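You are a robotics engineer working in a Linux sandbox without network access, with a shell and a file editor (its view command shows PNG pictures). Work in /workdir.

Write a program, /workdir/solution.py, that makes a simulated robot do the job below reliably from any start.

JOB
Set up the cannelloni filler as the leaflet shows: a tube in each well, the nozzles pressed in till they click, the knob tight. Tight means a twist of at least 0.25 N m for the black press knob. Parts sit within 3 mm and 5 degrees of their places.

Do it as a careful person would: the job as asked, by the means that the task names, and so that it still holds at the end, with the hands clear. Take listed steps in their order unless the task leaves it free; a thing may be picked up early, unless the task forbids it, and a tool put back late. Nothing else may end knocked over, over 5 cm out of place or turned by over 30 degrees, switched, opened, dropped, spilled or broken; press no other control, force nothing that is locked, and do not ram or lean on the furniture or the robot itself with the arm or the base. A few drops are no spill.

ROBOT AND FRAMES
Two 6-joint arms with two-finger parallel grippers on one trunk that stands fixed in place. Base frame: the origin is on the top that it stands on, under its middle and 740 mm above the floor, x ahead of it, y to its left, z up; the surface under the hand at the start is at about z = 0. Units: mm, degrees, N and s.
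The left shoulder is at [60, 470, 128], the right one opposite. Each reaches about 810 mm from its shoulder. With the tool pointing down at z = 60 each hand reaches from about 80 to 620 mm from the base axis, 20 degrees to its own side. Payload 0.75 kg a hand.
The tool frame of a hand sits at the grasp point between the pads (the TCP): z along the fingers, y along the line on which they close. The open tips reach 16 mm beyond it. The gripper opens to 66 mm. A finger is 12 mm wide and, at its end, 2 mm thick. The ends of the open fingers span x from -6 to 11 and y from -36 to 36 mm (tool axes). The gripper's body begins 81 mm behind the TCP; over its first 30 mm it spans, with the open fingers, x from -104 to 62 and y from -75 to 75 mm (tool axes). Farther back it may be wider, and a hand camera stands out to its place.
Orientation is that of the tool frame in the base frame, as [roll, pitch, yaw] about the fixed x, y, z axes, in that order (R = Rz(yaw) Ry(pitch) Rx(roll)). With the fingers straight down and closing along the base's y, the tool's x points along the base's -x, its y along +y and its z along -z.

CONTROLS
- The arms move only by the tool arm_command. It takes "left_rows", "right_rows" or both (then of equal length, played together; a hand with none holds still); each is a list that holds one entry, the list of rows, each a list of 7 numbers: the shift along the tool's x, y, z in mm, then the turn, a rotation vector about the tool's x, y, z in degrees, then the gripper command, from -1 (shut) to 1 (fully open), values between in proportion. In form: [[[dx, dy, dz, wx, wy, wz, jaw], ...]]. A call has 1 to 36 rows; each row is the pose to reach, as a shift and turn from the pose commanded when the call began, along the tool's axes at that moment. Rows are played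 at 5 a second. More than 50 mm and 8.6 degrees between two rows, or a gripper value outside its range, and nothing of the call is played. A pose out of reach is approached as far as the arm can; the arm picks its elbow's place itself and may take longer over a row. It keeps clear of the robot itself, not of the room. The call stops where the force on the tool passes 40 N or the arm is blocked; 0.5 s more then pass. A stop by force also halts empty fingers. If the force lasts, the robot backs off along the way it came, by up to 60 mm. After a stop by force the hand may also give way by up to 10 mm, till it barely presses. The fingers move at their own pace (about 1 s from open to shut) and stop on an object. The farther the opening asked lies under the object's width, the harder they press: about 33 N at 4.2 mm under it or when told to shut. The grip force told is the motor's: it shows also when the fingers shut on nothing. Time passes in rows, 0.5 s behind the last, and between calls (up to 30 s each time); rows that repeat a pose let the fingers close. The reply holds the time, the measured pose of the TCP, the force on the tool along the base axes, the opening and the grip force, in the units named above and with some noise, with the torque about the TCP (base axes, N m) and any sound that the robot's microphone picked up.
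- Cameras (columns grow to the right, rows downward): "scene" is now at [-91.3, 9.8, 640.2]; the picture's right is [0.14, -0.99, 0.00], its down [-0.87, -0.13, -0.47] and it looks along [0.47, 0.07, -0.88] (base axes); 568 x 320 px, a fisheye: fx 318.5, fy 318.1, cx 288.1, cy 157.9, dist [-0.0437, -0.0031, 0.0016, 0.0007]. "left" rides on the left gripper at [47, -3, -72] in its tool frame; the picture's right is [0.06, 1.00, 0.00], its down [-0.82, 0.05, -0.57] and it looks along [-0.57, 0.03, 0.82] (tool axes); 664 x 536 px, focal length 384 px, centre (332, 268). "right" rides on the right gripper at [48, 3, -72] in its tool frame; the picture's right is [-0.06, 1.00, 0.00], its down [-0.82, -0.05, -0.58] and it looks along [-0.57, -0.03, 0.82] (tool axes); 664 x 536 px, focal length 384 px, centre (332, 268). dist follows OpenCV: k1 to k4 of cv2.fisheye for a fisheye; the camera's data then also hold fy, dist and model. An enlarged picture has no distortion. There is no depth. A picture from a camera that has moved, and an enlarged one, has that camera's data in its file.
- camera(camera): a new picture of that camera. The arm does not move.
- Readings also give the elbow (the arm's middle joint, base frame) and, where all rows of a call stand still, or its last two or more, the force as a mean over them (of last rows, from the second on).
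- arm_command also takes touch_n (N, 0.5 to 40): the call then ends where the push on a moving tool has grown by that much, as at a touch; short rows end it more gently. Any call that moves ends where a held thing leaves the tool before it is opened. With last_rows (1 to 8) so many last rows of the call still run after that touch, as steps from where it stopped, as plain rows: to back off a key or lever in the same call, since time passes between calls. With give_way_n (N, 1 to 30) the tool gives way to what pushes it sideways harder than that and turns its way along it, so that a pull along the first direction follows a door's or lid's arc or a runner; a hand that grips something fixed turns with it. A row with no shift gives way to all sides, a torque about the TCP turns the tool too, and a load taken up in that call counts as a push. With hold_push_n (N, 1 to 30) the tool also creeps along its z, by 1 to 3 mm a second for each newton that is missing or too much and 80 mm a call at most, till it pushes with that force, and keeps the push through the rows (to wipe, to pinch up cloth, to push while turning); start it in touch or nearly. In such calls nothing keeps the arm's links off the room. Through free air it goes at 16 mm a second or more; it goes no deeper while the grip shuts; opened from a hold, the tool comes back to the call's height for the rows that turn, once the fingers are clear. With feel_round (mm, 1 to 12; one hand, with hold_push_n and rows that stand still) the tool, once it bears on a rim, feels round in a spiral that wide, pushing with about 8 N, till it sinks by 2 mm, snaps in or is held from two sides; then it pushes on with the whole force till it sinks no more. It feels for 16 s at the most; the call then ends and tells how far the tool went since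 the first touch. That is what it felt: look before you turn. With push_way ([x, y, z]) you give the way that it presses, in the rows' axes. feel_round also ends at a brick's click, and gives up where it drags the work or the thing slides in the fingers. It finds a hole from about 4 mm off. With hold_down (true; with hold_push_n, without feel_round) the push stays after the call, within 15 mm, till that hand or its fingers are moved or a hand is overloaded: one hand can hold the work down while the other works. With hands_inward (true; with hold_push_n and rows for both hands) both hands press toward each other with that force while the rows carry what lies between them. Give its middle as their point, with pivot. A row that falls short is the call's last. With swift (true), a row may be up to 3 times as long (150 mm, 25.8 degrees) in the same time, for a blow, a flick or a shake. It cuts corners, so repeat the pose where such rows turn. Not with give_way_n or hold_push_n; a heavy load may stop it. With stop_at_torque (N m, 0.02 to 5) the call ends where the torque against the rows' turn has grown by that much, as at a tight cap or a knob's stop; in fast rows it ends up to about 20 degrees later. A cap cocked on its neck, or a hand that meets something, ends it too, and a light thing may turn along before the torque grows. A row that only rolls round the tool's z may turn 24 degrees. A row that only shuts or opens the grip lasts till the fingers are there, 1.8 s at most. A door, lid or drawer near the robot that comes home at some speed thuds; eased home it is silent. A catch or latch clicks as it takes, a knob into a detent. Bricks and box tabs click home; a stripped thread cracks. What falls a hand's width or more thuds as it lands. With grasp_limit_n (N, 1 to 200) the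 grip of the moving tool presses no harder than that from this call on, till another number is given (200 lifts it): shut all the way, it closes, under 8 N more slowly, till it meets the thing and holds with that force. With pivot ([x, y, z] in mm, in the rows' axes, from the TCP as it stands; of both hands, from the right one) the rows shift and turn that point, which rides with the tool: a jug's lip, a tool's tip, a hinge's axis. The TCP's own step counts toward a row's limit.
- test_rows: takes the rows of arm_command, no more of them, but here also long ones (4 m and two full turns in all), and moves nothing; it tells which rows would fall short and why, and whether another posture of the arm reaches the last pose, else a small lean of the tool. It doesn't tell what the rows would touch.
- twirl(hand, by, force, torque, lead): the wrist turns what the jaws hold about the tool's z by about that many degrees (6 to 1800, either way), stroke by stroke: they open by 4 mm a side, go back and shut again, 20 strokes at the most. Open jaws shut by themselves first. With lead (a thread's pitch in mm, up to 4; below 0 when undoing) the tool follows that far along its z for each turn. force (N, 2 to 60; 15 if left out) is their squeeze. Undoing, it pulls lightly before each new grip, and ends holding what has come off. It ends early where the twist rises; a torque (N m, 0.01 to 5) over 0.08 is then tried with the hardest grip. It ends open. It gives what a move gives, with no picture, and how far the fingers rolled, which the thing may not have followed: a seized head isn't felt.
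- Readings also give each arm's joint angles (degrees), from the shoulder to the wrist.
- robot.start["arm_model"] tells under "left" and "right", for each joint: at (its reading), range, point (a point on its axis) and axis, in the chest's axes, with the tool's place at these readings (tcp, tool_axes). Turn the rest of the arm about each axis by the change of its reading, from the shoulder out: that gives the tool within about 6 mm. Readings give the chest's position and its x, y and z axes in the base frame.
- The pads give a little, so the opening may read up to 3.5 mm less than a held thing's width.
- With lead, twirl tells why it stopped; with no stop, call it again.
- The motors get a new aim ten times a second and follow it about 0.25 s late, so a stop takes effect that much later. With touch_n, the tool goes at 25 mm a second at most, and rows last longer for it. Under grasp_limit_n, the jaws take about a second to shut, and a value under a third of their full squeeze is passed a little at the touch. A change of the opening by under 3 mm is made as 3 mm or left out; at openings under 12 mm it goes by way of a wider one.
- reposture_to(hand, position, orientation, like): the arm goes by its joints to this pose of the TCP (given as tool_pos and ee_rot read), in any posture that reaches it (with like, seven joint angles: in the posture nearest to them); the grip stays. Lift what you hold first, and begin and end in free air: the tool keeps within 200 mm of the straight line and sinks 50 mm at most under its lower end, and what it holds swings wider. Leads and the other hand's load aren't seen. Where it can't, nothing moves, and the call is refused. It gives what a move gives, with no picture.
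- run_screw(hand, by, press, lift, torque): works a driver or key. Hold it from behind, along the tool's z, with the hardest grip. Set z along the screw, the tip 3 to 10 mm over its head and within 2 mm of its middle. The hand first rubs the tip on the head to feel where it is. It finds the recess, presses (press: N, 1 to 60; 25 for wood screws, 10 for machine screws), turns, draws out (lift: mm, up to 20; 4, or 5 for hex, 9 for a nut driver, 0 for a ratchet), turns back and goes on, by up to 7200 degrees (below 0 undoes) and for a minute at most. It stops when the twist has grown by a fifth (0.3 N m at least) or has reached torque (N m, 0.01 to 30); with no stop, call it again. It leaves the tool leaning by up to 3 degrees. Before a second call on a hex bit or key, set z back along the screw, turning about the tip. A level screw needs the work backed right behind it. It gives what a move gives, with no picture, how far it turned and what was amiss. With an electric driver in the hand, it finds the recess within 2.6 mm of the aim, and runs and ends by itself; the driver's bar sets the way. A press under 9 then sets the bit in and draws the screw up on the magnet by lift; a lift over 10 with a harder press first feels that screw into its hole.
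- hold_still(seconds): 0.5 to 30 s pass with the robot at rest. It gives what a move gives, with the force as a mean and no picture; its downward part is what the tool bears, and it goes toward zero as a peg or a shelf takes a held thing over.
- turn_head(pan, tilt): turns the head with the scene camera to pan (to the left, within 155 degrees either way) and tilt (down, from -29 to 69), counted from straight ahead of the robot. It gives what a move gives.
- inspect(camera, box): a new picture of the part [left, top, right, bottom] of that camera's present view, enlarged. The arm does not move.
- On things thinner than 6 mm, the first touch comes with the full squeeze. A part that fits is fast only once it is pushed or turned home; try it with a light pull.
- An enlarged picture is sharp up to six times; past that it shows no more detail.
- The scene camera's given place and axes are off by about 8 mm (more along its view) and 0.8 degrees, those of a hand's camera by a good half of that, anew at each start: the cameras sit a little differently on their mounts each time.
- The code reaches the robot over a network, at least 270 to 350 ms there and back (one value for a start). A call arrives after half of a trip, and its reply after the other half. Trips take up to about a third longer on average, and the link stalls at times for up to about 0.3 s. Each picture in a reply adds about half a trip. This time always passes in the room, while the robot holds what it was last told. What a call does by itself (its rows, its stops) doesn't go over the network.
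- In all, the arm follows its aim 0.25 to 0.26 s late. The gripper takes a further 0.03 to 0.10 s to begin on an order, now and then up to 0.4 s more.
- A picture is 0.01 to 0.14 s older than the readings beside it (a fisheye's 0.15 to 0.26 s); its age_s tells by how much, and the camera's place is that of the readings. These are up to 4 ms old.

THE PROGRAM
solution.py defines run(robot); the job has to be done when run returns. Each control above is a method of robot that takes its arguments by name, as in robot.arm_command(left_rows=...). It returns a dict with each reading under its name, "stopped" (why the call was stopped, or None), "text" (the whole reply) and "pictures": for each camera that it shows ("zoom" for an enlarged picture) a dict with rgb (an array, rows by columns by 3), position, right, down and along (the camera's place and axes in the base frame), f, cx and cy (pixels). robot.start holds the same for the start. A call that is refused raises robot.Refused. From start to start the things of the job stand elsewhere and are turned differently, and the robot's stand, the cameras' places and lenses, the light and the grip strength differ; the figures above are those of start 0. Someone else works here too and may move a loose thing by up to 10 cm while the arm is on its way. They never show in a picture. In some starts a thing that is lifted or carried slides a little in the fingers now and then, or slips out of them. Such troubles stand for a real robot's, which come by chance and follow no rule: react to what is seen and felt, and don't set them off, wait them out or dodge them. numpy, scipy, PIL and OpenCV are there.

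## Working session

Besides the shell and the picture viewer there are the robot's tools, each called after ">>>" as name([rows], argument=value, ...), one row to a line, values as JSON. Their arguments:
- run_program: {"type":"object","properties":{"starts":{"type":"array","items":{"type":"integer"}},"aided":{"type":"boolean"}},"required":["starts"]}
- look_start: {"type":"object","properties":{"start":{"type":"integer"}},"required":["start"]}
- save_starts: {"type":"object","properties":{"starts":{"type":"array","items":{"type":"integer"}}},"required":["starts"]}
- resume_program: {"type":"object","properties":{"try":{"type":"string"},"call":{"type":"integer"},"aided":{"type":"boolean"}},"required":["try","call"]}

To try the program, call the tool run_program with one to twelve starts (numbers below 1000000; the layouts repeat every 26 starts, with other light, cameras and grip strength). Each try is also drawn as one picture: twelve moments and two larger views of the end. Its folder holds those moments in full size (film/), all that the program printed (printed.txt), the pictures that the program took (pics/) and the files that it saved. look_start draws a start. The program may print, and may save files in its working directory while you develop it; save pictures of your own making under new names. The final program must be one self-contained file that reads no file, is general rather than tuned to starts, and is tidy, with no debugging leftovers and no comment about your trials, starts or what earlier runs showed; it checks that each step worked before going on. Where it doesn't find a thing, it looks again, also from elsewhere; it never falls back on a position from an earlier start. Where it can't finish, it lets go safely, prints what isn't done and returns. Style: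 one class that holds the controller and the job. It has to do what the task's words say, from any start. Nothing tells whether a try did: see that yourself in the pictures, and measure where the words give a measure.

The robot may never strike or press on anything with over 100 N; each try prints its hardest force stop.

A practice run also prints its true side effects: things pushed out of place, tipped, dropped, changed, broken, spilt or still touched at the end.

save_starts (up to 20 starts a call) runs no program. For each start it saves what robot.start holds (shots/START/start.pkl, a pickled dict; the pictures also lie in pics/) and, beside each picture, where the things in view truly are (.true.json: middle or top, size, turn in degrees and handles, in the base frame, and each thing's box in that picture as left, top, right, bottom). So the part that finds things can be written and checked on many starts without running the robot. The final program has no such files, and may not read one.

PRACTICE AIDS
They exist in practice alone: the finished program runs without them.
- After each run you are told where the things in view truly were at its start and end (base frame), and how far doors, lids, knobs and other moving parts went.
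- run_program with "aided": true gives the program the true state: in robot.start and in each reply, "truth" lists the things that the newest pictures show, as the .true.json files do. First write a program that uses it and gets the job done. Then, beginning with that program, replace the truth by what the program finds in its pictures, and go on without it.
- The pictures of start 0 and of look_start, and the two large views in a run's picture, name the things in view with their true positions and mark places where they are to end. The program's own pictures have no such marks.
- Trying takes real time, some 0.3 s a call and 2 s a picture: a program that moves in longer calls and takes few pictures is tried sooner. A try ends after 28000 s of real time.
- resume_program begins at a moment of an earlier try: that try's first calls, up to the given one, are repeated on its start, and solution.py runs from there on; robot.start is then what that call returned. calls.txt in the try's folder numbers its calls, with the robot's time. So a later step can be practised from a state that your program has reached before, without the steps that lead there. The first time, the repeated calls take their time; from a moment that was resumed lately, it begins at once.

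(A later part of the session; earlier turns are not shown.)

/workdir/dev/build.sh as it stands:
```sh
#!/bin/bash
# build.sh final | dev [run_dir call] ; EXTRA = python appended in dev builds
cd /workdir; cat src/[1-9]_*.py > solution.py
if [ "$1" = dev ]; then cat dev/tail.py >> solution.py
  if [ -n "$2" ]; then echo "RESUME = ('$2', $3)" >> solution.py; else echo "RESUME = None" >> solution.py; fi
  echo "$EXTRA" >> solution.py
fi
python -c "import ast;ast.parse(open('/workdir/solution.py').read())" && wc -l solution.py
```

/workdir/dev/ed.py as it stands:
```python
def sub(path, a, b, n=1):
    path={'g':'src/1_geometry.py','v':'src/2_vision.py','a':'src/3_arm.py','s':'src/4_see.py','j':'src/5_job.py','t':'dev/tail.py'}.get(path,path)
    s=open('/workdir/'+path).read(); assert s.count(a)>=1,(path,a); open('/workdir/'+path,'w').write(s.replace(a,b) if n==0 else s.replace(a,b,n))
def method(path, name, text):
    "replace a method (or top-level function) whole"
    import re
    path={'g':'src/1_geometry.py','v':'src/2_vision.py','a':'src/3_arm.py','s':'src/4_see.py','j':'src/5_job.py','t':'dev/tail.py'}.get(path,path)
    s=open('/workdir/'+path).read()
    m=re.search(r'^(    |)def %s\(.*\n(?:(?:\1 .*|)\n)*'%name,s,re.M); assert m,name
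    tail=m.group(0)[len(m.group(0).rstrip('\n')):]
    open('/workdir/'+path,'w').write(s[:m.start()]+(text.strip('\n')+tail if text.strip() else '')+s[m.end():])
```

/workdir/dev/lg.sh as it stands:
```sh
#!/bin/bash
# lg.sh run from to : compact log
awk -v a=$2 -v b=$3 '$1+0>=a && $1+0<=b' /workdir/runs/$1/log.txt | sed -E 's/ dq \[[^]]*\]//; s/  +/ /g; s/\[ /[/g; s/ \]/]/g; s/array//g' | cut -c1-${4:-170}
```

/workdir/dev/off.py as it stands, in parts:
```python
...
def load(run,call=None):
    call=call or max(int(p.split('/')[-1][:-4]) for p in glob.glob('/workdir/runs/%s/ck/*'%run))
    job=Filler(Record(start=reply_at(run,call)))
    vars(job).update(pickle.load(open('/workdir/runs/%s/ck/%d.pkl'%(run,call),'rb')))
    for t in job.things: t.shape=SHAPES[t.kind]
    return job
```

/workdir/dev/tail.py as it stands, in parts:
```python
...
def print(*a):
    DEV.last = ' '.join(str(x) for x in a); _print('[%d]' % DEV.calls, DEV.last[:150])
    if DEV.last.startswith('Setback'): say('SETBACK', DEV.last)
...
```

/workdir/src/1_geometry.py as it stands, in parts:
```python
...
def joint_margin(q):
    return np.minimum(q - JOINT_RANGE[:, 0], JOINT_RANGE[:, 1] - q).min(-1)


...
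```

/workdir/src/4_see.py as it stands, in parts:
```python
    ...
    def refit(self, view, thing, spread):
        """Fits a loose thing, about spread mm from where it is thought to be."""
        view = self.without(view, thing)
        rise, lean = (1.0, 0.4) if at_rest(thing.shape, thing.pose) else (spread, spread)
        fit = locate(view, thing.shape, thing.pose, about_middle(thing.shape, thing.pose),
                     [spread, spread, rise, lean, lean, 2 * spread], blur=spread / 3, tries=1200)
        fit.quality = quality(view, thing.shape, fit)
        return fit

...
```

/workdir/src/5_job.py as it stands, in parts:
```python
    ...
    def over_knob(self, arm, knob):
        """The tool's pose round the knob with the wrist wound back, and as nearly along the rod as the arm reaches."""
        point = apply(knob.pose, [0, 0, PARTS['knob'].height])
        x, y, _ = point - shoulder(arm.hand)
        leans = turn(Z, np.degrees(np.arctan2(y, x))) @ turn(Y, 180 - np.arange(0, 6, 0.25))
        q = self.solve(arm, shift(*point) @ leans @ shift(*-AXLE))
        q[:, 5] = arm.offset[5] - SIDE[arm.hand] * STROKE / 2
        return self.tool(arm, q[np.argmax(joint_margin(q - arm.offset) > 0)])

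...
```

View /workdir/runs/032_start82/film.png

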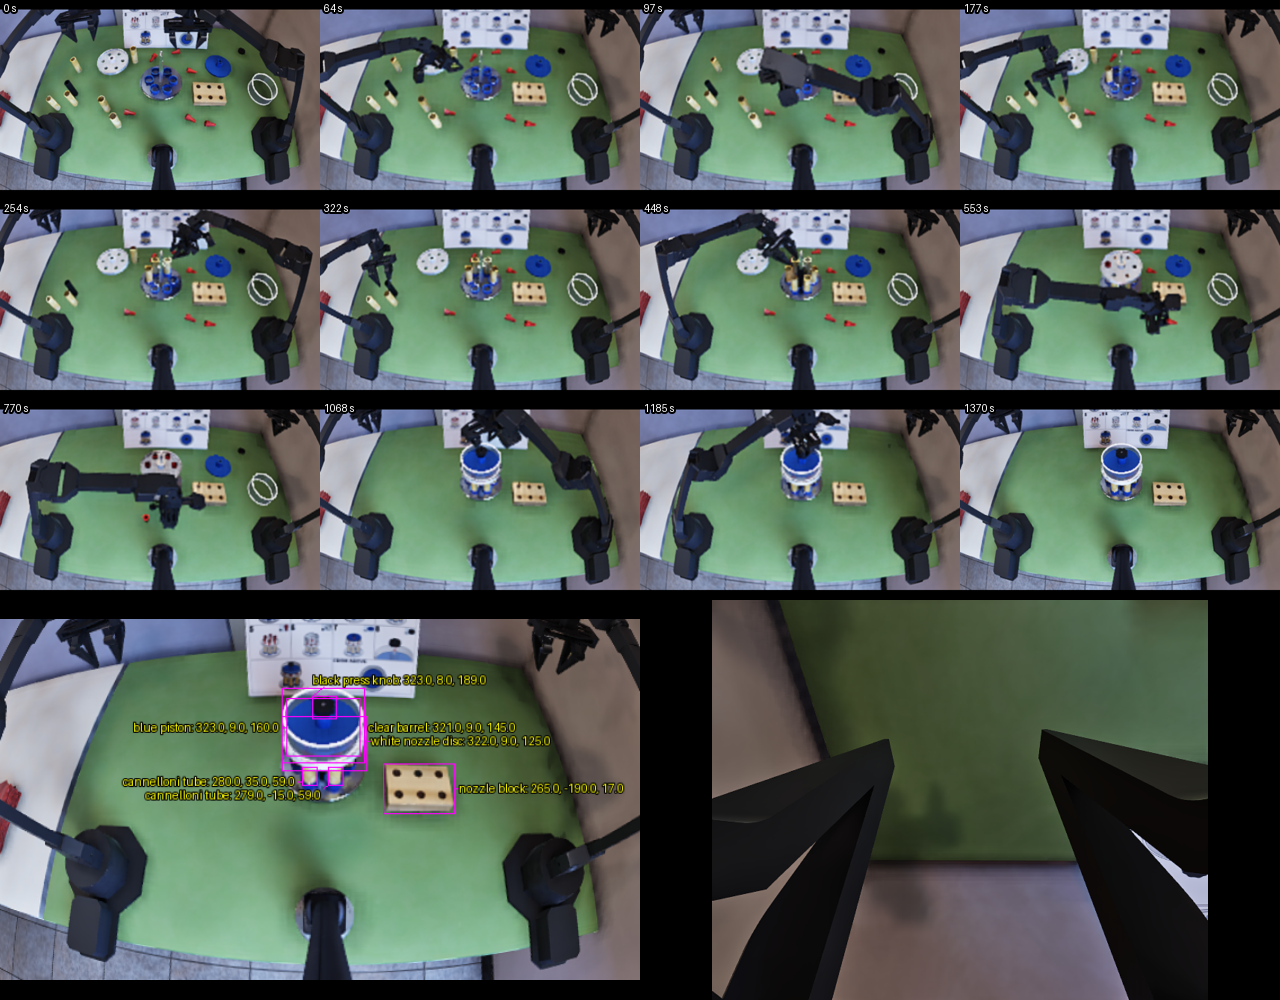

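```bash
cd /workdir && bash dev/lg.sh 032_start82 420 561 150 | grep -vE "settle/|>> roll|roll/|/roll|relax|set_jaws" | head -120; cat > dev/track.py <<'E'
import sys,glob,pickle,numpy as np
run,name=sys.argv[1:3]; last=None
for p in sorted(glob.glob('/workdir/runs/%s/tape/*'%run))[1:]:
    n,_,_,r=pickle.load(open(p,'rb'))
    for t in r.get('truth') or []:
        if name in t['name']:
            c=np.array(t['centre'])
            if last is None or abs(c-last).max()>.6: print(n,t['name'],c,t.get('tilt')); last=c
E
python dev/track.py 032_start82 disc; python dev/track.py 032_start82 knob | head -20
```

```text
420 fit refit knob share 0.87 n 97 [-3.1 -2.2 -4.7 0.3 -0.2 2.3]
420 fit refit knob share 0.70 n 95 [-3.2 -2.2 -0.1 0.3 0.3 2.3]
420 ADVANCE knob cpu 8 wall 261
420 PLAN knob 0.2s ('right', ([536.8, -420.4, 18.9]), 'tilt 126', 'cost 4.4', 'RELAY', ([140. , -9.4, 22.4]))
421 travel/cross r 21 pad [512.7 -393.1 36.8] err [1.8 1.8 -0.8] F [0.6 0.9 2.7] w 55.4 0.1
422 fit refit knob share 0.57 n 75 [2.8 -2. 2.5 -0.4 -0.2 0.5]
422 fit refit knob share 0.77 n 98 [2.8 -1.9 -2.7 -0.4 -0.1 0.3]
422 ADVANCE knob cpu 9 wall 265
422 PLAN knob 0.1s ('right', ([539.5, -422.3, -2.8]), 'tilt 10', 'cost 8.7', 'slot', ([0., 0., 47.]))
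423 travel/cross r 22 pad [534.2 -426.2 54.5] err [-0.1 1.5 1.] F [-1.1 0.6 2.2] w 55.4 0.3
424 fit refit knob share 0.83 n 95 [-2.9 2.3 -0.5 0.5 -0.5 -0.4]
424 fit refit knob share 0.70 n 97 [-2.9 2.3 4.4 0.1 -0.1 -0.3]
425 pick/glide r 4 pad [533.5 -424.5 35.5] err [0.2 -1.2 1.2] F [0.5 0.3 2.7] w 55.4 0.1
426 pick/glide r 6 pad [537.4 -421.1 7.6] err [0.8 -1.2 -1.2] F [0.7 -0.9 2.3] w 55.4 0.2
429 lift/glide r 6 pad [535.1 -419.6 32.7] err [-2. -0.4 -0.4] F [2.3 0.3 -4.6] w 40.9 28.3
430 fit measure_grip knob share 0.71 n 80 [-0.8 0.1 0.4 -0. -0.2 0.3]
430 fit measure_grip knob share 0.70 n 77 [-1.5 0. 1.3 0.2 -4.5 0.4]
430 fit measure_grip knob share 0.71 n 77 [-1.6 0. 1.3 0.3 -4.6 0.5]
432 travel/cross r 62 pad [325.5 10.2 224.5] err [1.4 1.3 -0.3] F [-6.1 -10.2 -5.3] w 40.9 28.0
433 fit measure_grip knob share 0.81 n 92 [-0. 0. -0. 0.1 0.1 0.1]
433 fit measure_anchor piston share 1.00 n 47 [-0.9 0. -0.5 -0. 0. -0.]
434 put/glide r 9 pad [325. 7.5 213.2] err [0.1 -1. -2.1] F [8. 13.5 4.7] w 40.9 28.0
441 lower/nudge r 10 pad [325.1 8.3 202.9] err [0.3 -0.6 0.7] F [-0.7 -0.4 2.5] w 40.9 28.0
442 lower/nudge r 9 pad [325.4 7.6 197.9] err [0.5 -1.4 1.2] F [2.3 4.9 13.] w 41.0 27.5
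443 fit measure_grip knob share 0.85 n 88 [-0.4 0. 0.1 0.5 1.2 -0.7]
445 let_go/glide r 16 pad [319.9 3.7 241.1] err [1.1 -1.1 0.6] F [-2.8 -3.9 -1.4] w 49.0 0.1
446 fit check knob share 0.87 n 90 [0.6 -0.3 0.2 -0. 0.9 1.2]
446 ADVANCE tightening cpu 11 wall 328
448 park/cross r 48 pad [378.8 -422.7 286.2] err [1.4 1.6 -0.8] F [6.3 1.6 4.2] w 49.0 0.0
449 travel/cross l 21 pad [327.2 33.6 213.9] err [2.8 -2.2 -0.1] F [-3.5 5.8 -1.9] w 56.3 0.0
450 fit measure_knob knob share 0.77 n 77 [0.3 0.6 -0.5 0.3 -0. -0.2]
450 fit measure_knob knob share 0.78 n 78 [0.3 0.6 -0.5 0.3 -0. -15.1]
450 fit measure_knob knob share 0.79 n 79 [0.3 0.6 -0.5 0.3 -0.1 14.8]
451 tighten/glide l 15 pad [328.2 5.5 197.8] err [4.8 -0.9 -0.7] F [-5.2 9.2 -2.9] w 56.3 0.1
456 stroke/nudge l 8 pad [322.2 -0.3 194.5] err [-1.5 -5.2 -3.7] F [-3.1 2.7 1.4] w 38.8 9.5
457 TEXT arm_command stopped in row 8 (left hand): the torque grew by the amount asked; the commanded pose is now the measured one stopped in row 8 (l
470 fit measure_knob knob share 0.82 n 90 [-2.7 -0.2 -1. 0.5 0. 1.8]
470 fit measure_knob knob share 0.81 n 89 [-2.7 -0.2 -1. 0.5 0.1 -13.1]
470 fit measure_knob knob share 0.82 n 90 [-2.7 -0.2 -1. 0.5 0. 16.8]
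471 tighten/glide l 14 pad [321.6 4.5 193.9] err [0.7 -0.8 -3.6] F [8.5 -15. 4.6] w 55.9 0.1
474 stroke/nudge l 8 pad [320.9 3.3 188.2] err [-0.7 -1.2 -4.7] F [-5.4 8.7 0.7] w 41.2 10.7
481 fit measure_knob knob share 0.78 n 86 [-0. -0.1 -0.7 0.3 0. -20.8]
481 fit measure_knob knob share 0.80 n 88 [-0. -0.1 -0.7 0.4 -0.1 9.1]
481 fit measure_knob knob share 0.80 n 88 [-0. -0.1 -0.7 0.4 -0. -5.8]
482 tighten/glide l 9 pad [321.2 5. 192.6] err [0.3 -0.3 -4.1] F [0.4 -1.7 -2.7] w 56.0 0.1
487 stroke/nudge l 8 pad [321. 3.5 189.3] err [0. -1.2 -4.2] F [-6.4 9.2 -0.3] w 38.5 9.6
494 fit measure_knob knob share 0.87 n 96 [0.3 0.2 -0.1 0.3 -0.2 14.5]
494 fit measure_knob knob share 0.87 n 96 [0.3 0.2 -0.1 0.3 -0.2 -0.4]
494 fit measure_knob knob share 0.87 n 96 [0.3 0.2 -0.1 0.3 -0.2 -15.4]
495 tighten/glide l 9 pad [321.1 6. 196.7] err [0.1 0.4 0.1] F [-1.2 1.5 -3.9] w 56.3 0.2
498 stroke/nudge l 8 pad [320.8 4.5 195.6] err [-0.2 -1.5 -0.1] F [-5. 9.6 0.7] w 41.3 10.0
505 fit measure_knob knob share 0.91 n 101 [-0.6 -0.3 -2.7 0.1 -0.3 16.5]
505 fit measure_knob knob share 0.91 n 101 [-0.6 -0.3 -2.7 0.2 -0.3 1.5]
505 fit measure_knob knob share 0.92 n 102 [-0.6 -0.3 -2.7 0.2 -0.3 -13.4]
508 stroke/nudge l 8 pad [320.5 4.4 193.] err [-0.1 -0.7 -1.7] F [4.7 -9.1 13.] w 39.8 10.2
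515 fit measure_knob knob share 0.93 n 102 [0.1 -0. 0. 0.1 -0.3 -19.9]
515 fit measure_knob knob share 0.92 n 101 [0.1 -0. 0. 0. -0.3 9.9]
515 fit measure_knob knob share 0.92 n 101 [0.1 -0. 0. 0.1 -0.3 -5.]
518 stroke/nudge l 8 pad [320.9 3.2 186.9] err [-0.6 -1. -4.4] F [4.8 -9.6 11.5] w 40.7 10.7
525 fit measure_knob knob share 0.90 n 98 [0. 0.1 -1.3 0. -0.2 14.]
525 fit measure_knob knob share 0.88 n 96 [-0. 0.1 -1.3 0. -0.2 -0.9]
525 fit measure_knob knob share 0.88 n 96 [-0. 0.1 -1.3 0. -0.2 -15.9]
526 tighten/glide l 9 pad [321.2 4.7 188.3] err [0.3 -0.3 -4.4] F [6.4 -12.9 3.4] w 56.3 0.1
537 stroke/nudge l 8 pad [320.4 2.8 193.5] err [-1.7 -0.6 2.1] F [2.6 -5. 10.7] w 40.6 10.1
544 fit measure_knob knob share 0.94 n 103 [-0. 0.2 -0.6 -0.3 -0.3 -13.6]
544 fit measure_knob knob share 0.95 n 104 [-0. 0.2 -0.6 -0.3 -0.2 16.2]
544 fit measure_knob knob share 0.95 n 104 [-0. 0.2 -0.6 -0.3 -0.2 1.3]
545 tighten/glide l 8 pad [320.5 5.2 188.6] err [-0.3 0.3 -3.4] F [-3.9 6.8 -3.3] w 56.3 0.0
548 stroke/nudge l 8 pad [320.7 4.8 183.7] err [0.2 -0.4 -3.9] F [-3.6 6.7 0.8] w 40.7 11.1
550 TEXT arm_command stopped in row 7 (left hand): the torque grew by the amount asked; the commanded pose is now the measured one stopped in row 7 (l
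558 fit measure_knob knob share 0.92 n 100 [-0.6 1.5 -0.9 0.4 0.1 -13.1]
558 fit measure_knob knob share 0.93 n 101 [-0.6 1.6 -0.9 0.4 -0. 16.9]
558 fit measure_knob knob share 0.92 n 100 [-0.6 1.5 -0.9 0.4 0. 1.9]
559 take/tighten l 11 pad [313.6 26.1 202.6] err [2.7 -0.5 -2.3] F [8.5 -14.4 4.9] w 56.4 0.0
560 park/cross l 18 pad [365.4 415.3 290.2] err [-9.6 0.6 0.3] F [5.9 -2. 4.4] w 56.4 0.1
561 restate left [9.2, -5.9, 0.0, 82.7, -0.1, 102.9, 9.6]
344 white nozzle disc [325.  10. 125.] 0
464 white nozzle disc [324.  10. 125.] 0
465 white nozzle disc [322.   9. 125.] 0
```

```bash
cd /workdir && awk '$1>=449 && $1<=480' runs/032_start82/log.txt | grep -v "fit " | sed -E 's/  +/ /g; s/\[ /[/g; s/ \]/]/g' | cut -c1-190; grep -h "fit refit knob" runs/0{25,26,31}_*/log.txt | awk '{k=$1; if (k==pk) print pl " | " $6,$8,$9,$10,$11,$12; pk=k; pl=$6" "$8" "$9" "$10" "$11" "$12}' | head -60
```

```text
449 travel/cross l 21 pad [327.2 33.6 213.9] err [2.8 -2.2 -0.1] dq [-0.15 1.47 -2.57 0.02 1.23 -0.11] F [-3.5 5.8 -1.9] w 56.3 0.0
451 tighten/glide l 15 pad [328.2 5.5 197.8] err [4.8 -0.9 -0.7] dq [-0.36 3.04 -5.68 -0.11 2.83 -0.59] F [-5.2 9.2 -2.9] w 56.3 0.1
452 settle/nudge l 9 pad [322.1 7.8 196.3] err [-1.3 1.3 -1.5] dq [0.05 -1.83 3.81 0. -1.94 0.75] F [8.3 -14. 4.4] w 56.3 0.1
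453 settle/nudge l 8 pad [323.8 4.9 199.2] err [0.4 -1.5 0.7] dq [0.08 1.2 -2.44 -0.09 1.15 -0.07] F [-6.1 9.5 -4.6] w 56.3 0.0
454 tighten/relax l 2 pad [326.9 3.1 203.] err [3.1 -1.8 3.8] dq [-0.19 4.28 -9.18 -0.02 4.35 -0.51] F [-1.4 3.7 -0.6] w 56.3 0.0
455 stroke/set_jaws l 3 pad [322.8 0.4 199.7] err [-0.9 -4.5 0.5] dq [0.23 4.91 -9.74 0.25 4.66 -0.38] F [-2.8 1.4 -1.2] w 39.1 10.7
456 stroke/nudge l 8 pad [322.2 -0.3 194.5] err [-1.5 -5.2 -3.7] dq [0.31 4.14 -7.29 0.3 3.43 -0.32] F [-3.1 2.7 1.4] w 38.8 9.5
457 TEXT arm_command stopped in row 8 (left hand): the torque grew by the amount asked; the commanded pose is now the measured one stopped in row 8 (left hand): the torque grew by the amount
457 roll/roll l 22 pad [311.9 1.4 193.8] err [0. 0. 0.] dq [0. 0. 0. 0. 0. 0.] F [0.2 -0.4 -1.3] w 37.5 8.9
457 >> roll 150 q3 11.2 q6 99.6 tilt 2.1 T -0.08
458 snug/set_jaws l 3 pad [311.9 1.2 193.8] err [-0.1 -0.2 -0.1] dq [0. -1.44 2.91 0.03 -1.54 0.67] F [-1.1 1.5 0.3] w 37.2 27.1
459 roll/roll l 2 pad [311.6 1.8 193.8] err [-0.2 0.3 -0.1] dq [0.01 -0.59 1.2 -0.01 -0.5 1.33] F [-1.7 3. -3.8] w 37.2 27.5
459 >> roll 4 q3 12.4 q6 97.4 tilt 2.2 T 0.07
460 roll/roll l 2 pad [311.6 2. 193.8] err [-0.2 0.4 -0.1] dq [0.01 -1.72 3.46 -0.07 -1.67 1.46] F [0.6 -2.5 5.4] w 37.2 26.9
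460 >> roll 4 q3 14.7 q6 94.0 tilt 2.1 T 0.13
461 roll/roll l 2 pad [311.1 2.8 193.8] err [-0.6 1.1 -0.1] dq [-0. -2.92 5.85 -0.01 -2.8 1.62] F [2. -3.4 5.6] w 37.2 28.0
461 >> roll 4 q3 17.1 q6 90.7 tilt 2.2 T 0.12
462 roll/roll l 2 pad [310.8 3.5 193.8] err [-0.8 1.6 -0.] dq [-0. -2.31 4.64 -0.02 -1.94 1.79] F [-4.5 9.9 -5.3] w 37.2 27.7
462 >> roll 4 q3 15.9 q6 87.4 tilt 2.4 T 0.11
463 snug/set_jaws l 3 pad [310.8 3.5 193.7] err [-0.9 1.6 -0.2] dq [0. -2.55 5.13 -0.03 -2.21 1.31] F [-4.5 7.6 -3.6] w 37.4 11.7
464 roll/roll l 22 pad [330. 16.7 194.6] err [14.5 11.9 0.7] dq [-1.69 -1.43 2.75 -0.88 -0.61 0.74] F [2.9 4.2 6.5] w 37.8 12.3
464 >> roll 150 q3 14.0 q6 -63.7 tilt 2.8 T 0.0
465 roll/roll l 13 pad [329.2 0.7 193.5] err [13.2 -0.8 -0.2] dq [-1. -1.12 2.3 -0.54 -3.12 1.38] F [10.8 -14.7 4.1] w 37.9 12.9
465 >> roll 86 q3 13.5 q6 -149.4 tilt 0.3 T 0.12
466 stroke/relax l 2 pad [329.4 0.3 193.3] err [0.2 -0.4 -0.2] dq [-0. -1.24 2.5 0.01 -1.48 0.17] F [-2. 3.7 -5.3] w 37.9 12.8
467 stroke/set_jaws l 3 pad [329.1 1.4 196.5] err [-0.1 0.8 3.] dq [-0.05 -0.58 0.52 0.07 -0.19 0.58] F [-2.2 6.1 0.8] w 55.9 0.0
468 roll/roll l 8 pad [327.1 4.5 184.] err [1.2 0.3 -9.5] dq [-0.13 -1.64 5.25 0.01 -2.75 0.2] F [5.7 -9.1 1.7] w 55.9 0.0
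468 >> roll -149 q3 18.8 q6 0.2 tilt 1.0 T 0.05
469 roll/roll l 8 pad [327.6 -0.8 184.2] err [0.6 -0.3 -9.3] dq [-0.05 -1.4 4.72 0.02 -2.5 0.36] F [4.9 -7.9 0.3] w 55.9 0.0
469 >> roll -149 q3 18.3 q6 149.8 tilt 1.0 T 0.03
471 tighten/glide l 14 pad [321.6 4.5 193.9] err [0.7 -0.8 -3.6] dq [0.04 0.02 0.69 -0.18 -0.65 0.67] F [8.5 -15. 4.6] w 55.9 0.1
472 tighten/relax l 2 pad [322.4 3.9 188.3] err [0.8 -0.6 -5.6] dq [-0.01 -0.15 1.41 -0.09 -1.06 0.52] F [-0.7 -0.4 -1.7] w 55.9 0.1
473 stroke/set_jaws l 3 pad [320.9 3.3 188.1] err [-0.7 -1.2 -5.8] dq [0.19 0.39 0.45 -0.15 -0.32 0.56] F [6.5 -12. 7.3] w 41.2 10.7
474 stroke/nudge l 8 pad [320.9 3.3 188.2] err [-0.7 -1.2 -4.7] dq [0.19 0.32 0.34 -0.15 -0.28 0.56] F [-5.4 8.7 0.7] w 41.2 10.7
475 roll/roll l 22 pad [319.3 9.3 187.4] err [-1.2 0.2 -5.5] dq [0.16 0.29 0.59 -0.15 -0.04 1.05] F [-1.8 2.7 0.1] w 41.2 11.3
475 >> roll 150 q3 28.4 q6 1.7 tilt 1.1 T 0.07
476 roll/roll l 22 pad [324.5 4.3 185.1] err [0.7 -1.3 -7.8] dq [0.06 0.49 0.65 -0.12 -0.63 1.22] F [-4.5 8.9 -1.5] w 39.1 11.4
476 >> roll 150 q3 28.5 q6 -148.1 tilt 0.8 T 0.05
477 stroke/relax l 2 pad [324.5 4.4 185.] err [0. 0.1 -0.1] dq [-0.01 0.46 -0.84 0.01 0.6 -0.03] F [3.6 -8.6 7.6] w 39.1 10.9
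478 stroke/set_jaws l 3 pad [325.2 3.8 184.3] err [0.6 -0.6 -0.8] dq [0.01 0.49 -0.75 -0.09 0.33 0.26] F [4.8 -8.7 4.3] w 56.0 0.0
479 roll/roll l 8 pad [321.6 7.3 179.2] err [0.5 -0.5 -6.] dq [0.03 0.38 0.49 -0.11 -0.37 0.36] F [5. -9.2 2.7] w 56.0 0.0
479 >> roll -149 q3 29.0 q6 1.2 tilt 1.3 T 0.01
480 roll/roll l 8 pad [323.1 2.3 177.5] err [0.9 -0.8 -7.6] dq [-0. 0.5 0.59 -0.1 -0.52 0.19] F [4.9 -9.3 2.5] w 56.0 0.1
480 >> roll -149 q3 29.1 q6 149.9 tilt 1.3 T 0.02
0.82 94 [ 5.2 2.8 0. | 0.70 96 [ 5.2 2.9 4.6
0.26 32 [ 1.6 -1.2 -0.9 | 0.58 56 [-0.9 -1.1 1.8 2.
0.58 56 [-0.9 -1.1 1.8 2. | 0.64 65 [ 0. 1.1 1.8
0.64 65 [ 0. 1.1 1.8 | 0.42 56 [ 4.2 6.7 -2.1
0.42 56 [ 4.2 6.7 -2.1 | 0.68 101 [ -6.8 -1.3 -1.
0.68 101 [ -6.8 -1.3 -1. | 0.35 40 [-0.5 -0.9 0.1 0.
0.35 40 [-0.5 -0.9 0.1 0. | 0.61 25 [-5.8 0.1 -0.2 0.
0.61 25 [-5.8 0.1 -0.2 0. | 0.42 26 [-1.5 3.3 0.2 -0.
0.42 26 [-1.5 3.3 0.2 -0. | 0.34 39 [-0.6 -2. 0.1 0.
0.34 39 [-0.6 -2. 0.1 0. | 0.62 32 [-4.1 0.8 -0.2 -0.
0.62 32 [-4.1 0.8 -0.2 -0. | 0.41 26 [-1.1 -2.1 -0.3 0.
0.41 26 [-1.1 -2.1 -0.3 0. | 0.29 36 [ 2.9 -3.7 1.
0.29 36 [ 2.9 -3.7 1. | 0.60 81 [-2.2 -1.4 0.4 0.4
0.60 81 [-2.2 -1.4 0.4 0.4 | 0.44 32 [ 0.7 -0. -0.7
0.32 37 [-3.8 -1.4 0.3 0.1 | 0.70 16 [-5.4 -0.7 -0. 0.
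0.70 16 [-5.4 -0.7 -0. 0. | 0.55 18 [-3.9 3.3 0.8 0.
0.81 91 [ 1.2 1.7 0.3 | 0.62 84 [ 1.1 1.7 4.9
0.90 93 [-0.5 0.9 -0.4 -4.1 | 0.72 85 [-1. 1.4 4. 1.7
0.85 99 [ 0.1 -1.2 -0.4 | 0.59 81 [ 0.1 -1.2 4.1
0.92 119 [ 0.7 4.6 1.8 | 0.72 89 [ 0.6 4.2 -3.2
0.23 32 [-4.9 0.4 6.8 1.1 | 0.35 40 [-1.5 -1.1 2.1 -0.5
0.36 32 [-2.2 -6.7 -3.8 4.2 | 0.73 100 [ -2.9 2.6 -1.9
0.73 100 [ -2.9 2.6 -1.9 | 0.42 49 [-3.8 -2.6 -2.4 6.6
0.42 49 [-3.8 -2.6 -2.4 6.6 | 0.57 68 [-1.6 -1.6 -2.3 4.7
0.42 47 [-2.6 -4.7 1.3 -0.3 | 0.30 42 [ 1.2 0.1 0.3
0.46 45 [-2.6 -0.2 1.7 4. | 0.66 84 [-3. -4.8 -1.8 9.5
0.44 40 [-6.4 -4.4 0. 2. | 0.68 86 [-4.4 -2.7 -2.1 8.3
0.51 45 [ -4.1 -2.8 0.3 | 0.54 58 [-6.6 -5.9 0.1 -2.9
0.54 58 [-6.6 -5.9 0.1 -2.9 | 0.37 31 [ 1.4 -7.7 -6.7
0.37 31 [ 1.4 -7.7 -6.7 | 0.60 77 [-5.7 1. -1.6 6.3
0.88 101 [ 0. 0.4 0. | 0.68 95 [-0. 0.3 4.7 0.1
0.63 88 [ 0.4 -0.2 -1. | 0.74 84 [ 0.4 -0.2 -5.8
0.92 110 [-5.3 2. 0.4 -0.1 | 0.65 93 [-1.8 5.9 0.4 -0.
0.89 101 [ 0.3 0.2 -1.6 | 0.73 99 [0.3 0.2 2.8 0.
0.04 4 [ 2.4 6.9 -0.1 | 0.03 4 [ 2.5 5.6 -0.1
0.91 103 [-3.1 -0.1 -3.7 0.4 | 0.68 93 [-3.3 -0.1 0.6 0.1
0.80 93 [ 4.1 1.2 -0. | 0.72 99 [ 4.1 1.3 4.6
0.80 89 [ 0.6 1.3 -0.4 | 0.62 86 [ 0.6 1.3 4.2
0.87 99 [-1.5 -1.8 -0.4 0.4 | 0.66 93 [-1.6 -1.9 4.2 -0.
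0.77 87 [-1.7 -0.2 -3.5 -0.6 | 0.60 85 [-1.6 -0.1 1.4 -0.2
0.92 103 [ 2. 0.5 -0.1 | 0.69 94 [2. 0.5 4.5 0.1
0.81 91 [ 0.5 -0.4 -1.5 | 0.69 94 [ 0.1 -0.4 2.6
0.72 81 [ 0.5 -1.1 -1. | 0.67 91 [ 0.5 -1.1 3.6
0.84 100 [-1.6 -1.6 0.6 0.6 | 0.66 93 [-1.6 -1.6 5.4 -0.
0.85 95 [ 4. 1.9 -1.3 | 0.63 86 [ 4. 2. 3.1
0.94 105 [ 1.7 2.7 -0.7 | 0.74 100 [1.7 2.8 3.6 0.3
0.84 97 [ 1.4 1.7 -1.1 | 0.59 82 [ 1.5 1.6 3.6
0.90 102 [ 1.5 1.4 -1.7 | 0.64 87 [ 1.6 1.5 3.1
0.87 96 [-0.6 -0.1 -0.1 -0. | 0.66 90 [-0.8 -0.1 4.5 0.1
0.91 104 [ 0.6 0.8 -0.8 | 0.69 97 [ 0.6 0.8 3.5
0.94 104 [-0.5 -1.6 0.3 0.7 | 0.68 93 [-0.8 -1.7 4.3 -0.3
0.82 92 [-0.4 -1.1 -0.6 0.5 | 0.64 87 [-0.4 -1.1 4.2 0.2
0.83 92 [-1. -1.2 -1.9 -0.2 | 0.64 88 [-1.1 -1.2 2.8 0.1
0.87 97 [-0.8 -1.3 -0.6 -0.2 | 0.62 84 [-0.9 -1.4 4.2 -0.1
0.91 105 [-1. -1.8 0.3 0.3 | 0.73 101 [-1.1 -1.9 4.8 -0.3
0.88 98 [ 1.3 3.5 0.1 | 0.74 101 [ 1. 3.5 4.8
0.77 89 [ 4.4 2.5 -1. | 0.59 82 [ 4.4 2.6 2.7
0.79 88 [ 0.9 1.5 -1.3 | 0.60 82 [ 0.7 1.6 3.3
```

```bash
cd /workdir && for r in runs/031_* runs/026_*; do echo "$(basename $r) $(grep '>> roll 1[0-9][0-9] ' $r/log.txt | awk '{printf "%s/%s ", $6,$10}' | cut -c1-170) stops $(grep -c 'torque grew' $r/log.txt)"; done
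```

```text
031_start78 28.5/0.7 28.2/0.3 28.6/0.3 29.3/0.3 28.4/1.0 27.6/0.8 29.3/0.5 29.8/0.1 31.1/0.5 30.3/0.6 27.9/1.0 26.9/0.8 31.4/1.0 30.9/0.6 31.4/0.3  stops 1
031_start79 65.1/0.8 65.2/0.4 65.0/0.5 65.1/0.4 64.9/0.6 64.7/0.4 65.4/0.5 65.5/0.5 65.0/0.6 65.2/0.6 65.4/0.5 65.5/1.0 65.4/1.0 65.2/1.2 65.3/1.7  stops 1
031_start80 22.5/0.5 19.3/1.2 23.6/0.0 22.1/0.3 21.9/0.8 21.5/0.7 22.6/0.9 21.0/2.0 25.4/0.1 24.8/0.1 26.1/0.4 24.9/1.1 26.8/0.4 25.8/0.4 29.1/0.2  stops 1
031_start81 64.3/0.4 64.4/0.4 64.7/0.2 64.5/0.5 64.4/0.3 64.4/0.4 64.5/0.5 64.3/0.7 64.6/1.2 64.5/0.7 65.7/0.4 65.7/0.2 65.5/0.3 65.6/0.3 65.5/0.4  stops 1
031_start82  stops 0
031_start83 64.3/0.9 64.6/0.6 64.7/0.2 64.7/0.1 65.2/0.2 64.9/0.5 64.7/0.2 64.8/0.4 64.8/0.0 64.8/0.6 65.0/0.5 65.0/0.7 65.2/0.4 65.2/1.1 65.6/1.1  stops 1
031_start84 65.3/2.0 65.1/1.8 66.0/1.5 65.7/1.6 66.1/1.3 66.2/1.8 65.7/1.6 66.0/1.6 66.7/1.7 66.5/1.7 66.1/1.3 66.3/1.5 67.0/1.6 67.1/1.5 66.8/1.7  stops 1
031_start85 62.5/1.0 62.7/0.4 63.2/0.5 63.3/0.4 62.4/0.2 62.6/0.2 63.1/0.2 62.9/0.3 63.2/0.3 63.3/0.3 63.0/0.2 63.1/0.4 63.5/0.5 63.4/0.4 64.1/0.4  stops 1
031_start86 28.0/0.4 28.3/0.3 28.6/0.3 27.3/0.3 32.3/0.9 32.5/0.3 31.9/0.4 31.8/0.0 31.8/0.2 30.6/0.2 29.2/0.7 30.4/1.1 30.5/1.5 29.0/1.5 34.1/0.1  stops 1
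031_start87 59.0/0.7 59.1/0.4 59.4/0.5 59.3/0.3 59.6/0.3 59.5/0.4 59.8/0.3 59.8/0.3 60.1/0.5 60.0/0.5 60.3/0.5 60.3/0.2 60.6/0.2 60.6/0.3 60.4/0.4  stops 1
031_start88 65.1/0.5 64.9/0.5 65.0/0.8 64.9/0.6 64.8/0.9 64.7/1.2 64.6/1.0 64.5/1.6 64.2/1.4 64.3/1.9 65.8/0.3 65.6/0.9 65.4/0.9 65.4/1.3 66.9/0.3  stops 1
031_start90 73.7/0.3 73.5/0.1 73.7/0.3 73.6/0.3 73.7/0.3 73.7/0.3 74.4/0.2 74.4/0.3 74.3/0.5 74.1/0.7 74.2/0.7 74.3/0.9 74.4/0.8 74.6/1.3 75.3/0.6  stops 1
026_start52 33.2/0.4 31.7/0.1 32.2/0.1 32.6/0.1 33.1/0.6 32.1/0.8 33.6/0.3 33.1/0.5 33.5/0.1 32.8/0.7 32.8/0.7 33.9/0.5 34.6/0.2 34.6/0.7 35.3/0.2  stops 1
026_start53 64.1/0.2 64.1/0.9 64.0/0.3 64.2/0.5 64.5/0.1 64.3/0.3 65.2/0.1 65.0/0.5 64.5/0.6 64.5/1.0 65.3/0.3 65.4/0.3 65.2/0.6 65.0/0.8 64.2/1.0  stops 1
026_start54 24.1/0.3 23.7/0.6 21.6/0.4 24.5/0.3 24.9/0.6 23.6/0.4 22.7/1.1 23.4/0.6 24.9/0.1 27.4/0.1 27.6/0.3 26.8/0.3 26.0/0.8 26.1/0.1 28.7/0.2  stops 1
026_start55 64.2/0.3 64.3/0.4 64.3/0.2 64.2/0.4 64.2/0.2 64.6/0.4 64.8/0.2 64.8/0.2 65.6/0.7 65.6/0.3 65.6/0.6 65.6/0.4 65.6/0.1 65.4/0.1 65.9/0.2  stops 1
026_start56 25.5/0.2 25.5/0.0 29.3/1.1 29.3/0.2 28.0/0.6 29.1/0.5 29.9/0.2 30.2/0.6 28.6/0.5 28.7/0.2 30.0/0.2 30.0/0.1 29.7/1.0 29.6/0.5 31.1/0.3  stops 1
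026_start57 64.4/0.6 63.9/0.5 64.5/0.5 64.2/0.3 64.7/1.0 64.3/0.4 65.3/0.5 65.3/0.4 65.1/0.4 65.0/0.2 65.5/0.4 65.1/0.3 65.1/0.2 65.1/0.3 65.3/0.5  stops 1
026_start58 65.3/0.5 65.2/0.4 65.4/0.6 65.4/0.7 65.3/0.6 65.5/1.0 66.1/0.6 66.1/0.4 66.3/0.5 66.3/0.4 66.3/0.4 66.7/0.2 66.8/0.2 66.6/0.3 67.0/0.2  stops 1
026_start59 62.0/0.7 62.0/0.3 61.9/0.2 61.8/0.3 63.0/0.6 63.1/0.3 62.9/0.4 63.0/0.2 62.6/0.3 62.6/0.1 63.4/0.3 63.4/0.1 63.2/0.5 63.2/0.3 63.7/0.4  stops 1
026_start60 29.4/1.2 28.9/0.5 30.6/0.6 31.1/0.2 31.2/0.5 31.5/0.7 30.3/0.5 31.2/0.1 32.4/0.8 32.2/0.3 30.4/0.3 30.4/0.6 33.7/0.4 32.7/0.2 32.2/0.3 31.5/0.4  stops 2
026_start62 65.0/1.9 64.9/1.8 65.8/1.4 65.6/1.5 65.8/2.0 65.6/1.8 66.0/1.6 66.0/1.6 66.0/2.1 65.6/1.6 66.1/1.3 66.2/1.6 66.4/2.2 66.2/1.8 66.6/1.5  stops 1
026_start63 63.2/1.0 63.3/0.4 63.0/0.2 63.0/0.1 63.0/0.4 62.8/0.3 63.0/0.6 62.4/0.7 62.5/1.4 62.4/0.5 64.8/0.2 64.7/0.5 64.8/0.2 64.6/0.3 64.6/0.2  stops 1
026_start64 73.2/0.1 73.2/0.3 72.9/0.0 72.9/0.4 73.3/0.2 73.3/0.2 73.1/0.2 73.1/0.3 73.9/0.4 74.0/0.4 73.5/0.6 73.6/0.5 73.3/0.7 73.2/0.7 75.1/0.1 75.0/0.0  stops 2
```

```bash
cd /workdir && python - <<'E'
import sys; sys.path.insert(0,'dev')
from ed import *
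sub('j',"q[np.argmax(joint_margin(q - arm.offset) > 0)]","q[np.argmax(joint_margin(q - arm.offset).clip(None, 6))]")
sub('j',"and as nearly along the rod as the arm reaches.","and as nearly along the rod as a bent elbow allows.")
sub('s',"rise, lean = (1.0, 0.4) if","rise, lean = (1.5, 0.4) if")
E
ls runs/032_start82/ck; sed -n '1,2p;445,447p' runs/032_start82/calls.txt | cut -c1-100; bash dev/build.sh dev 032_start82 418
```

```text
343.pkl
346.pkl
367.pkl
397.pkl
418.pkl
420.pkl
422.pkl
446.pkl
1 2.7 s arm_command
2 3.8 s reposture_to
445 1068.0 s arm_command
446 1068.3 s camera
447 1074.5 s arm_command
1958 solution.py
```

>>> resume_program(try="032_start82", call=418, aided=true)

```text
start 82: the program ran to its end; ended at 1728 s after 321 calls; force stops 0; side effects: none; picture: runs/033_start82/film.png
truly, at the start (base frame, mm): cannelloni tube middle [128.0, 173.0, 45.0], turned -30.0 degrees; cannelloni tube middle [397.0, 416.0, 45.0], turned 9.0 degrees; cannelloni tube middle [191.0, 478.0, 45.0], turned 30.0 degrees; cannelloni tube middle [216.0, 388.0, 45.0], turned 91.0 degrees; cannelloni tube middle [447.0, 135.0, 45.0], turned 174.0 degrees; cannelloni tube middle [194.0, 229.0, 45.0], turned -132.0 degrees; black spacer sleeve middle [265.0, 400.0, 48.0], turned -96.0 degrees; white nozzle disc middle [445.0, 245.0, 15.0], turned -90.0 degrees; clear barrel middle [295.0, -464.0, 28.0], turned -41.0 degrees; blue piston middle [431.0, -262.0, 20.0], turned -74.0 degrees; red nozzle middle [177.0, 130.0, 10.0], turned -107.0 degrees; red nozzle middle [135.0, -184.0, 10.0], turned -95.0 degrees; red nozzle middle [386.0, -126.0, 10.0], turned -98.0 degrees; red nozzle middle [157.0, -107.0, 10.0], turned -55.0 degrees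; red nozzle middle [459.0, 51.0, 10.0], turned 149.0 degrees; red nozzle middle [500.0, -57.0, 10.0], turned 98.0 degrees
truly, at the end (base frame, mm): cannelloni tube middle [293.0, 42.0, 59.0], turned 176.0 degrees; cannelloni tube middle [288.0, -8.0, 59.0], turned -151.0 degrees; cannelloni tube middle [329.0, -38.0, 59.0], turned -75.0 degrees; white nozzle disc middle [334.0, 12.0, 125.0], turned -92.0 degrees; clear barrel middle [333.0, 13.0, 145.0], turned -159.0 degrees; blue piston middle [333.0, 13.0, 160.0], turned 70.0 degrees; red nozzle middle [289.0, -11.0, 111.0], turned -137.0 degrees; black press knob middle [334.0, 12.0, 189.0], turned 55.0 degrees; nozzle block middle [265.0, -190.0, 17.0], turned -90.0 degrees
[467] Setback: the knob does not go in.
[533] Setback: the knob does not go in.
[681] Setback: the knob is not to be seen on the rod.
[690] Setback: the knob is not to be seen on the rod.
[696] Setback: the knob is not to be seen on the rod.
[702] Setback: the knob is not to be seen on the rod.
[708] Setback: the knob is not to be seen on the rod.
[714] Setback: the knob is not to be seen on the rod.
[720] Setback: the knob is not to be seen on the rod.
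[726] Setback: the knob is not to be seen on the rod.
[732] Setback: the knob is not to be seen on the rod.
[738] Setback: the knob is not to be seen on the rod.
[739] Not done: tightening.
[739] placed 17 cpu 23 wall 1287
```

```bash
cd /workdir && r=runs/033_start82; grep '>> roll' $r/log.txt | awk '{printf "%s:%s/%s/%s ", $4,$6,$10,$12}'; echo; bash dev/lg.sh 033_start82 418 561 150 | grep -E "PLAN|refit|roll/roll l 22|TEXT|relax" | cut -c1-120
```

```text
150:19.2/1.5/0.02 150:19.3/1.5/0.04 -150:15.4/2.1/0.01 -150:13.8/0.8/-0.01 150:23.9/0.7/0.01 150:22.0/0.9/0.03 -150:16.9/1.0/-0.01 -150:13.5/0.4/-0.01 150:22.5/0.4/0.03 150:23.1/0.4/0.07 -150:19.7/0.9/-0.01 -150:17.1/1.0/0.01 150:21.5/0.7/0.08 150:21.5/0.9/0.08 -150:15.8/0.7/0.05 -150:16.6/1.4/-0.02 150:23.3/0.6/0.03 150:23.6/0.4/0.06 -150:20.9/0.8/0.02 -150:19.5/0.9/0.0 150:22.9/0.8/0.08 150:24.7/0.6/0.04 -150:17.8/0.1/0.0 -150:17.9/0.6/0.01 150:21.8/0.9/0.03 150:23.0/0.9/0.0 -150:17.6/1.5/0.05 -150:16.6/1.5/-0.05 150:22.3/1.9/-0.09 4:21.1/2.2/0.19 4:21.6/2.1/0.3 4:22.4/2.1/0.26 4:22.3/2.4/0.29 4:22.2/2.6/0.35 4:22.5/2.7/0.46 4:22.1/2.9/0.35 4:21.6/3.0/0.3 4:21.3/2.9/0.47 4:21.9/2.9/0.5 
418 PLAN knob 0.1s ('right', ([539.9, -418.1, -0.]), 'tilt 18', 'cost 7.0', 'slot', ([0., 0., 47.]))
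420 fit refit knob share 0.85 n 95 [-2.7 -2.2 -3.8 0.3 -0.2 2.2]
420 fit refit knob share 0.72 n 98 [-2.7 -2.1 1.1 0.5 0.1 2.]
479 PLAN knob 0.1s ('right', ([410.9, -148.6, 0.]), 'tilt 18', 'cost 7.0', 'slot', ([0., 0., 47.]))
481 fit refit knob share 0.88 n 99 [0.1 -0. -2.6 -0.3 -0.4 0.2]
481 fit refit knob share 0.68 n 93 [-0. 0.1 2.3 -0.2 0.3 0.2]
544 PLAN knob 0.1s ('right', ([411.5, -150.5, 0.]), 'tilt 15', 'cost 8.1', 'slot', ([0., 0., 47.]))
546 fit refit knob share 0.94 n 104 [-0.7 1.4 -2.1 -0.4 -0.3 -0.2]
546 fit refit knob share 0.60 n 81 [-0.8 1.5 3.1 -0.3 -0.3 -0.3]
```

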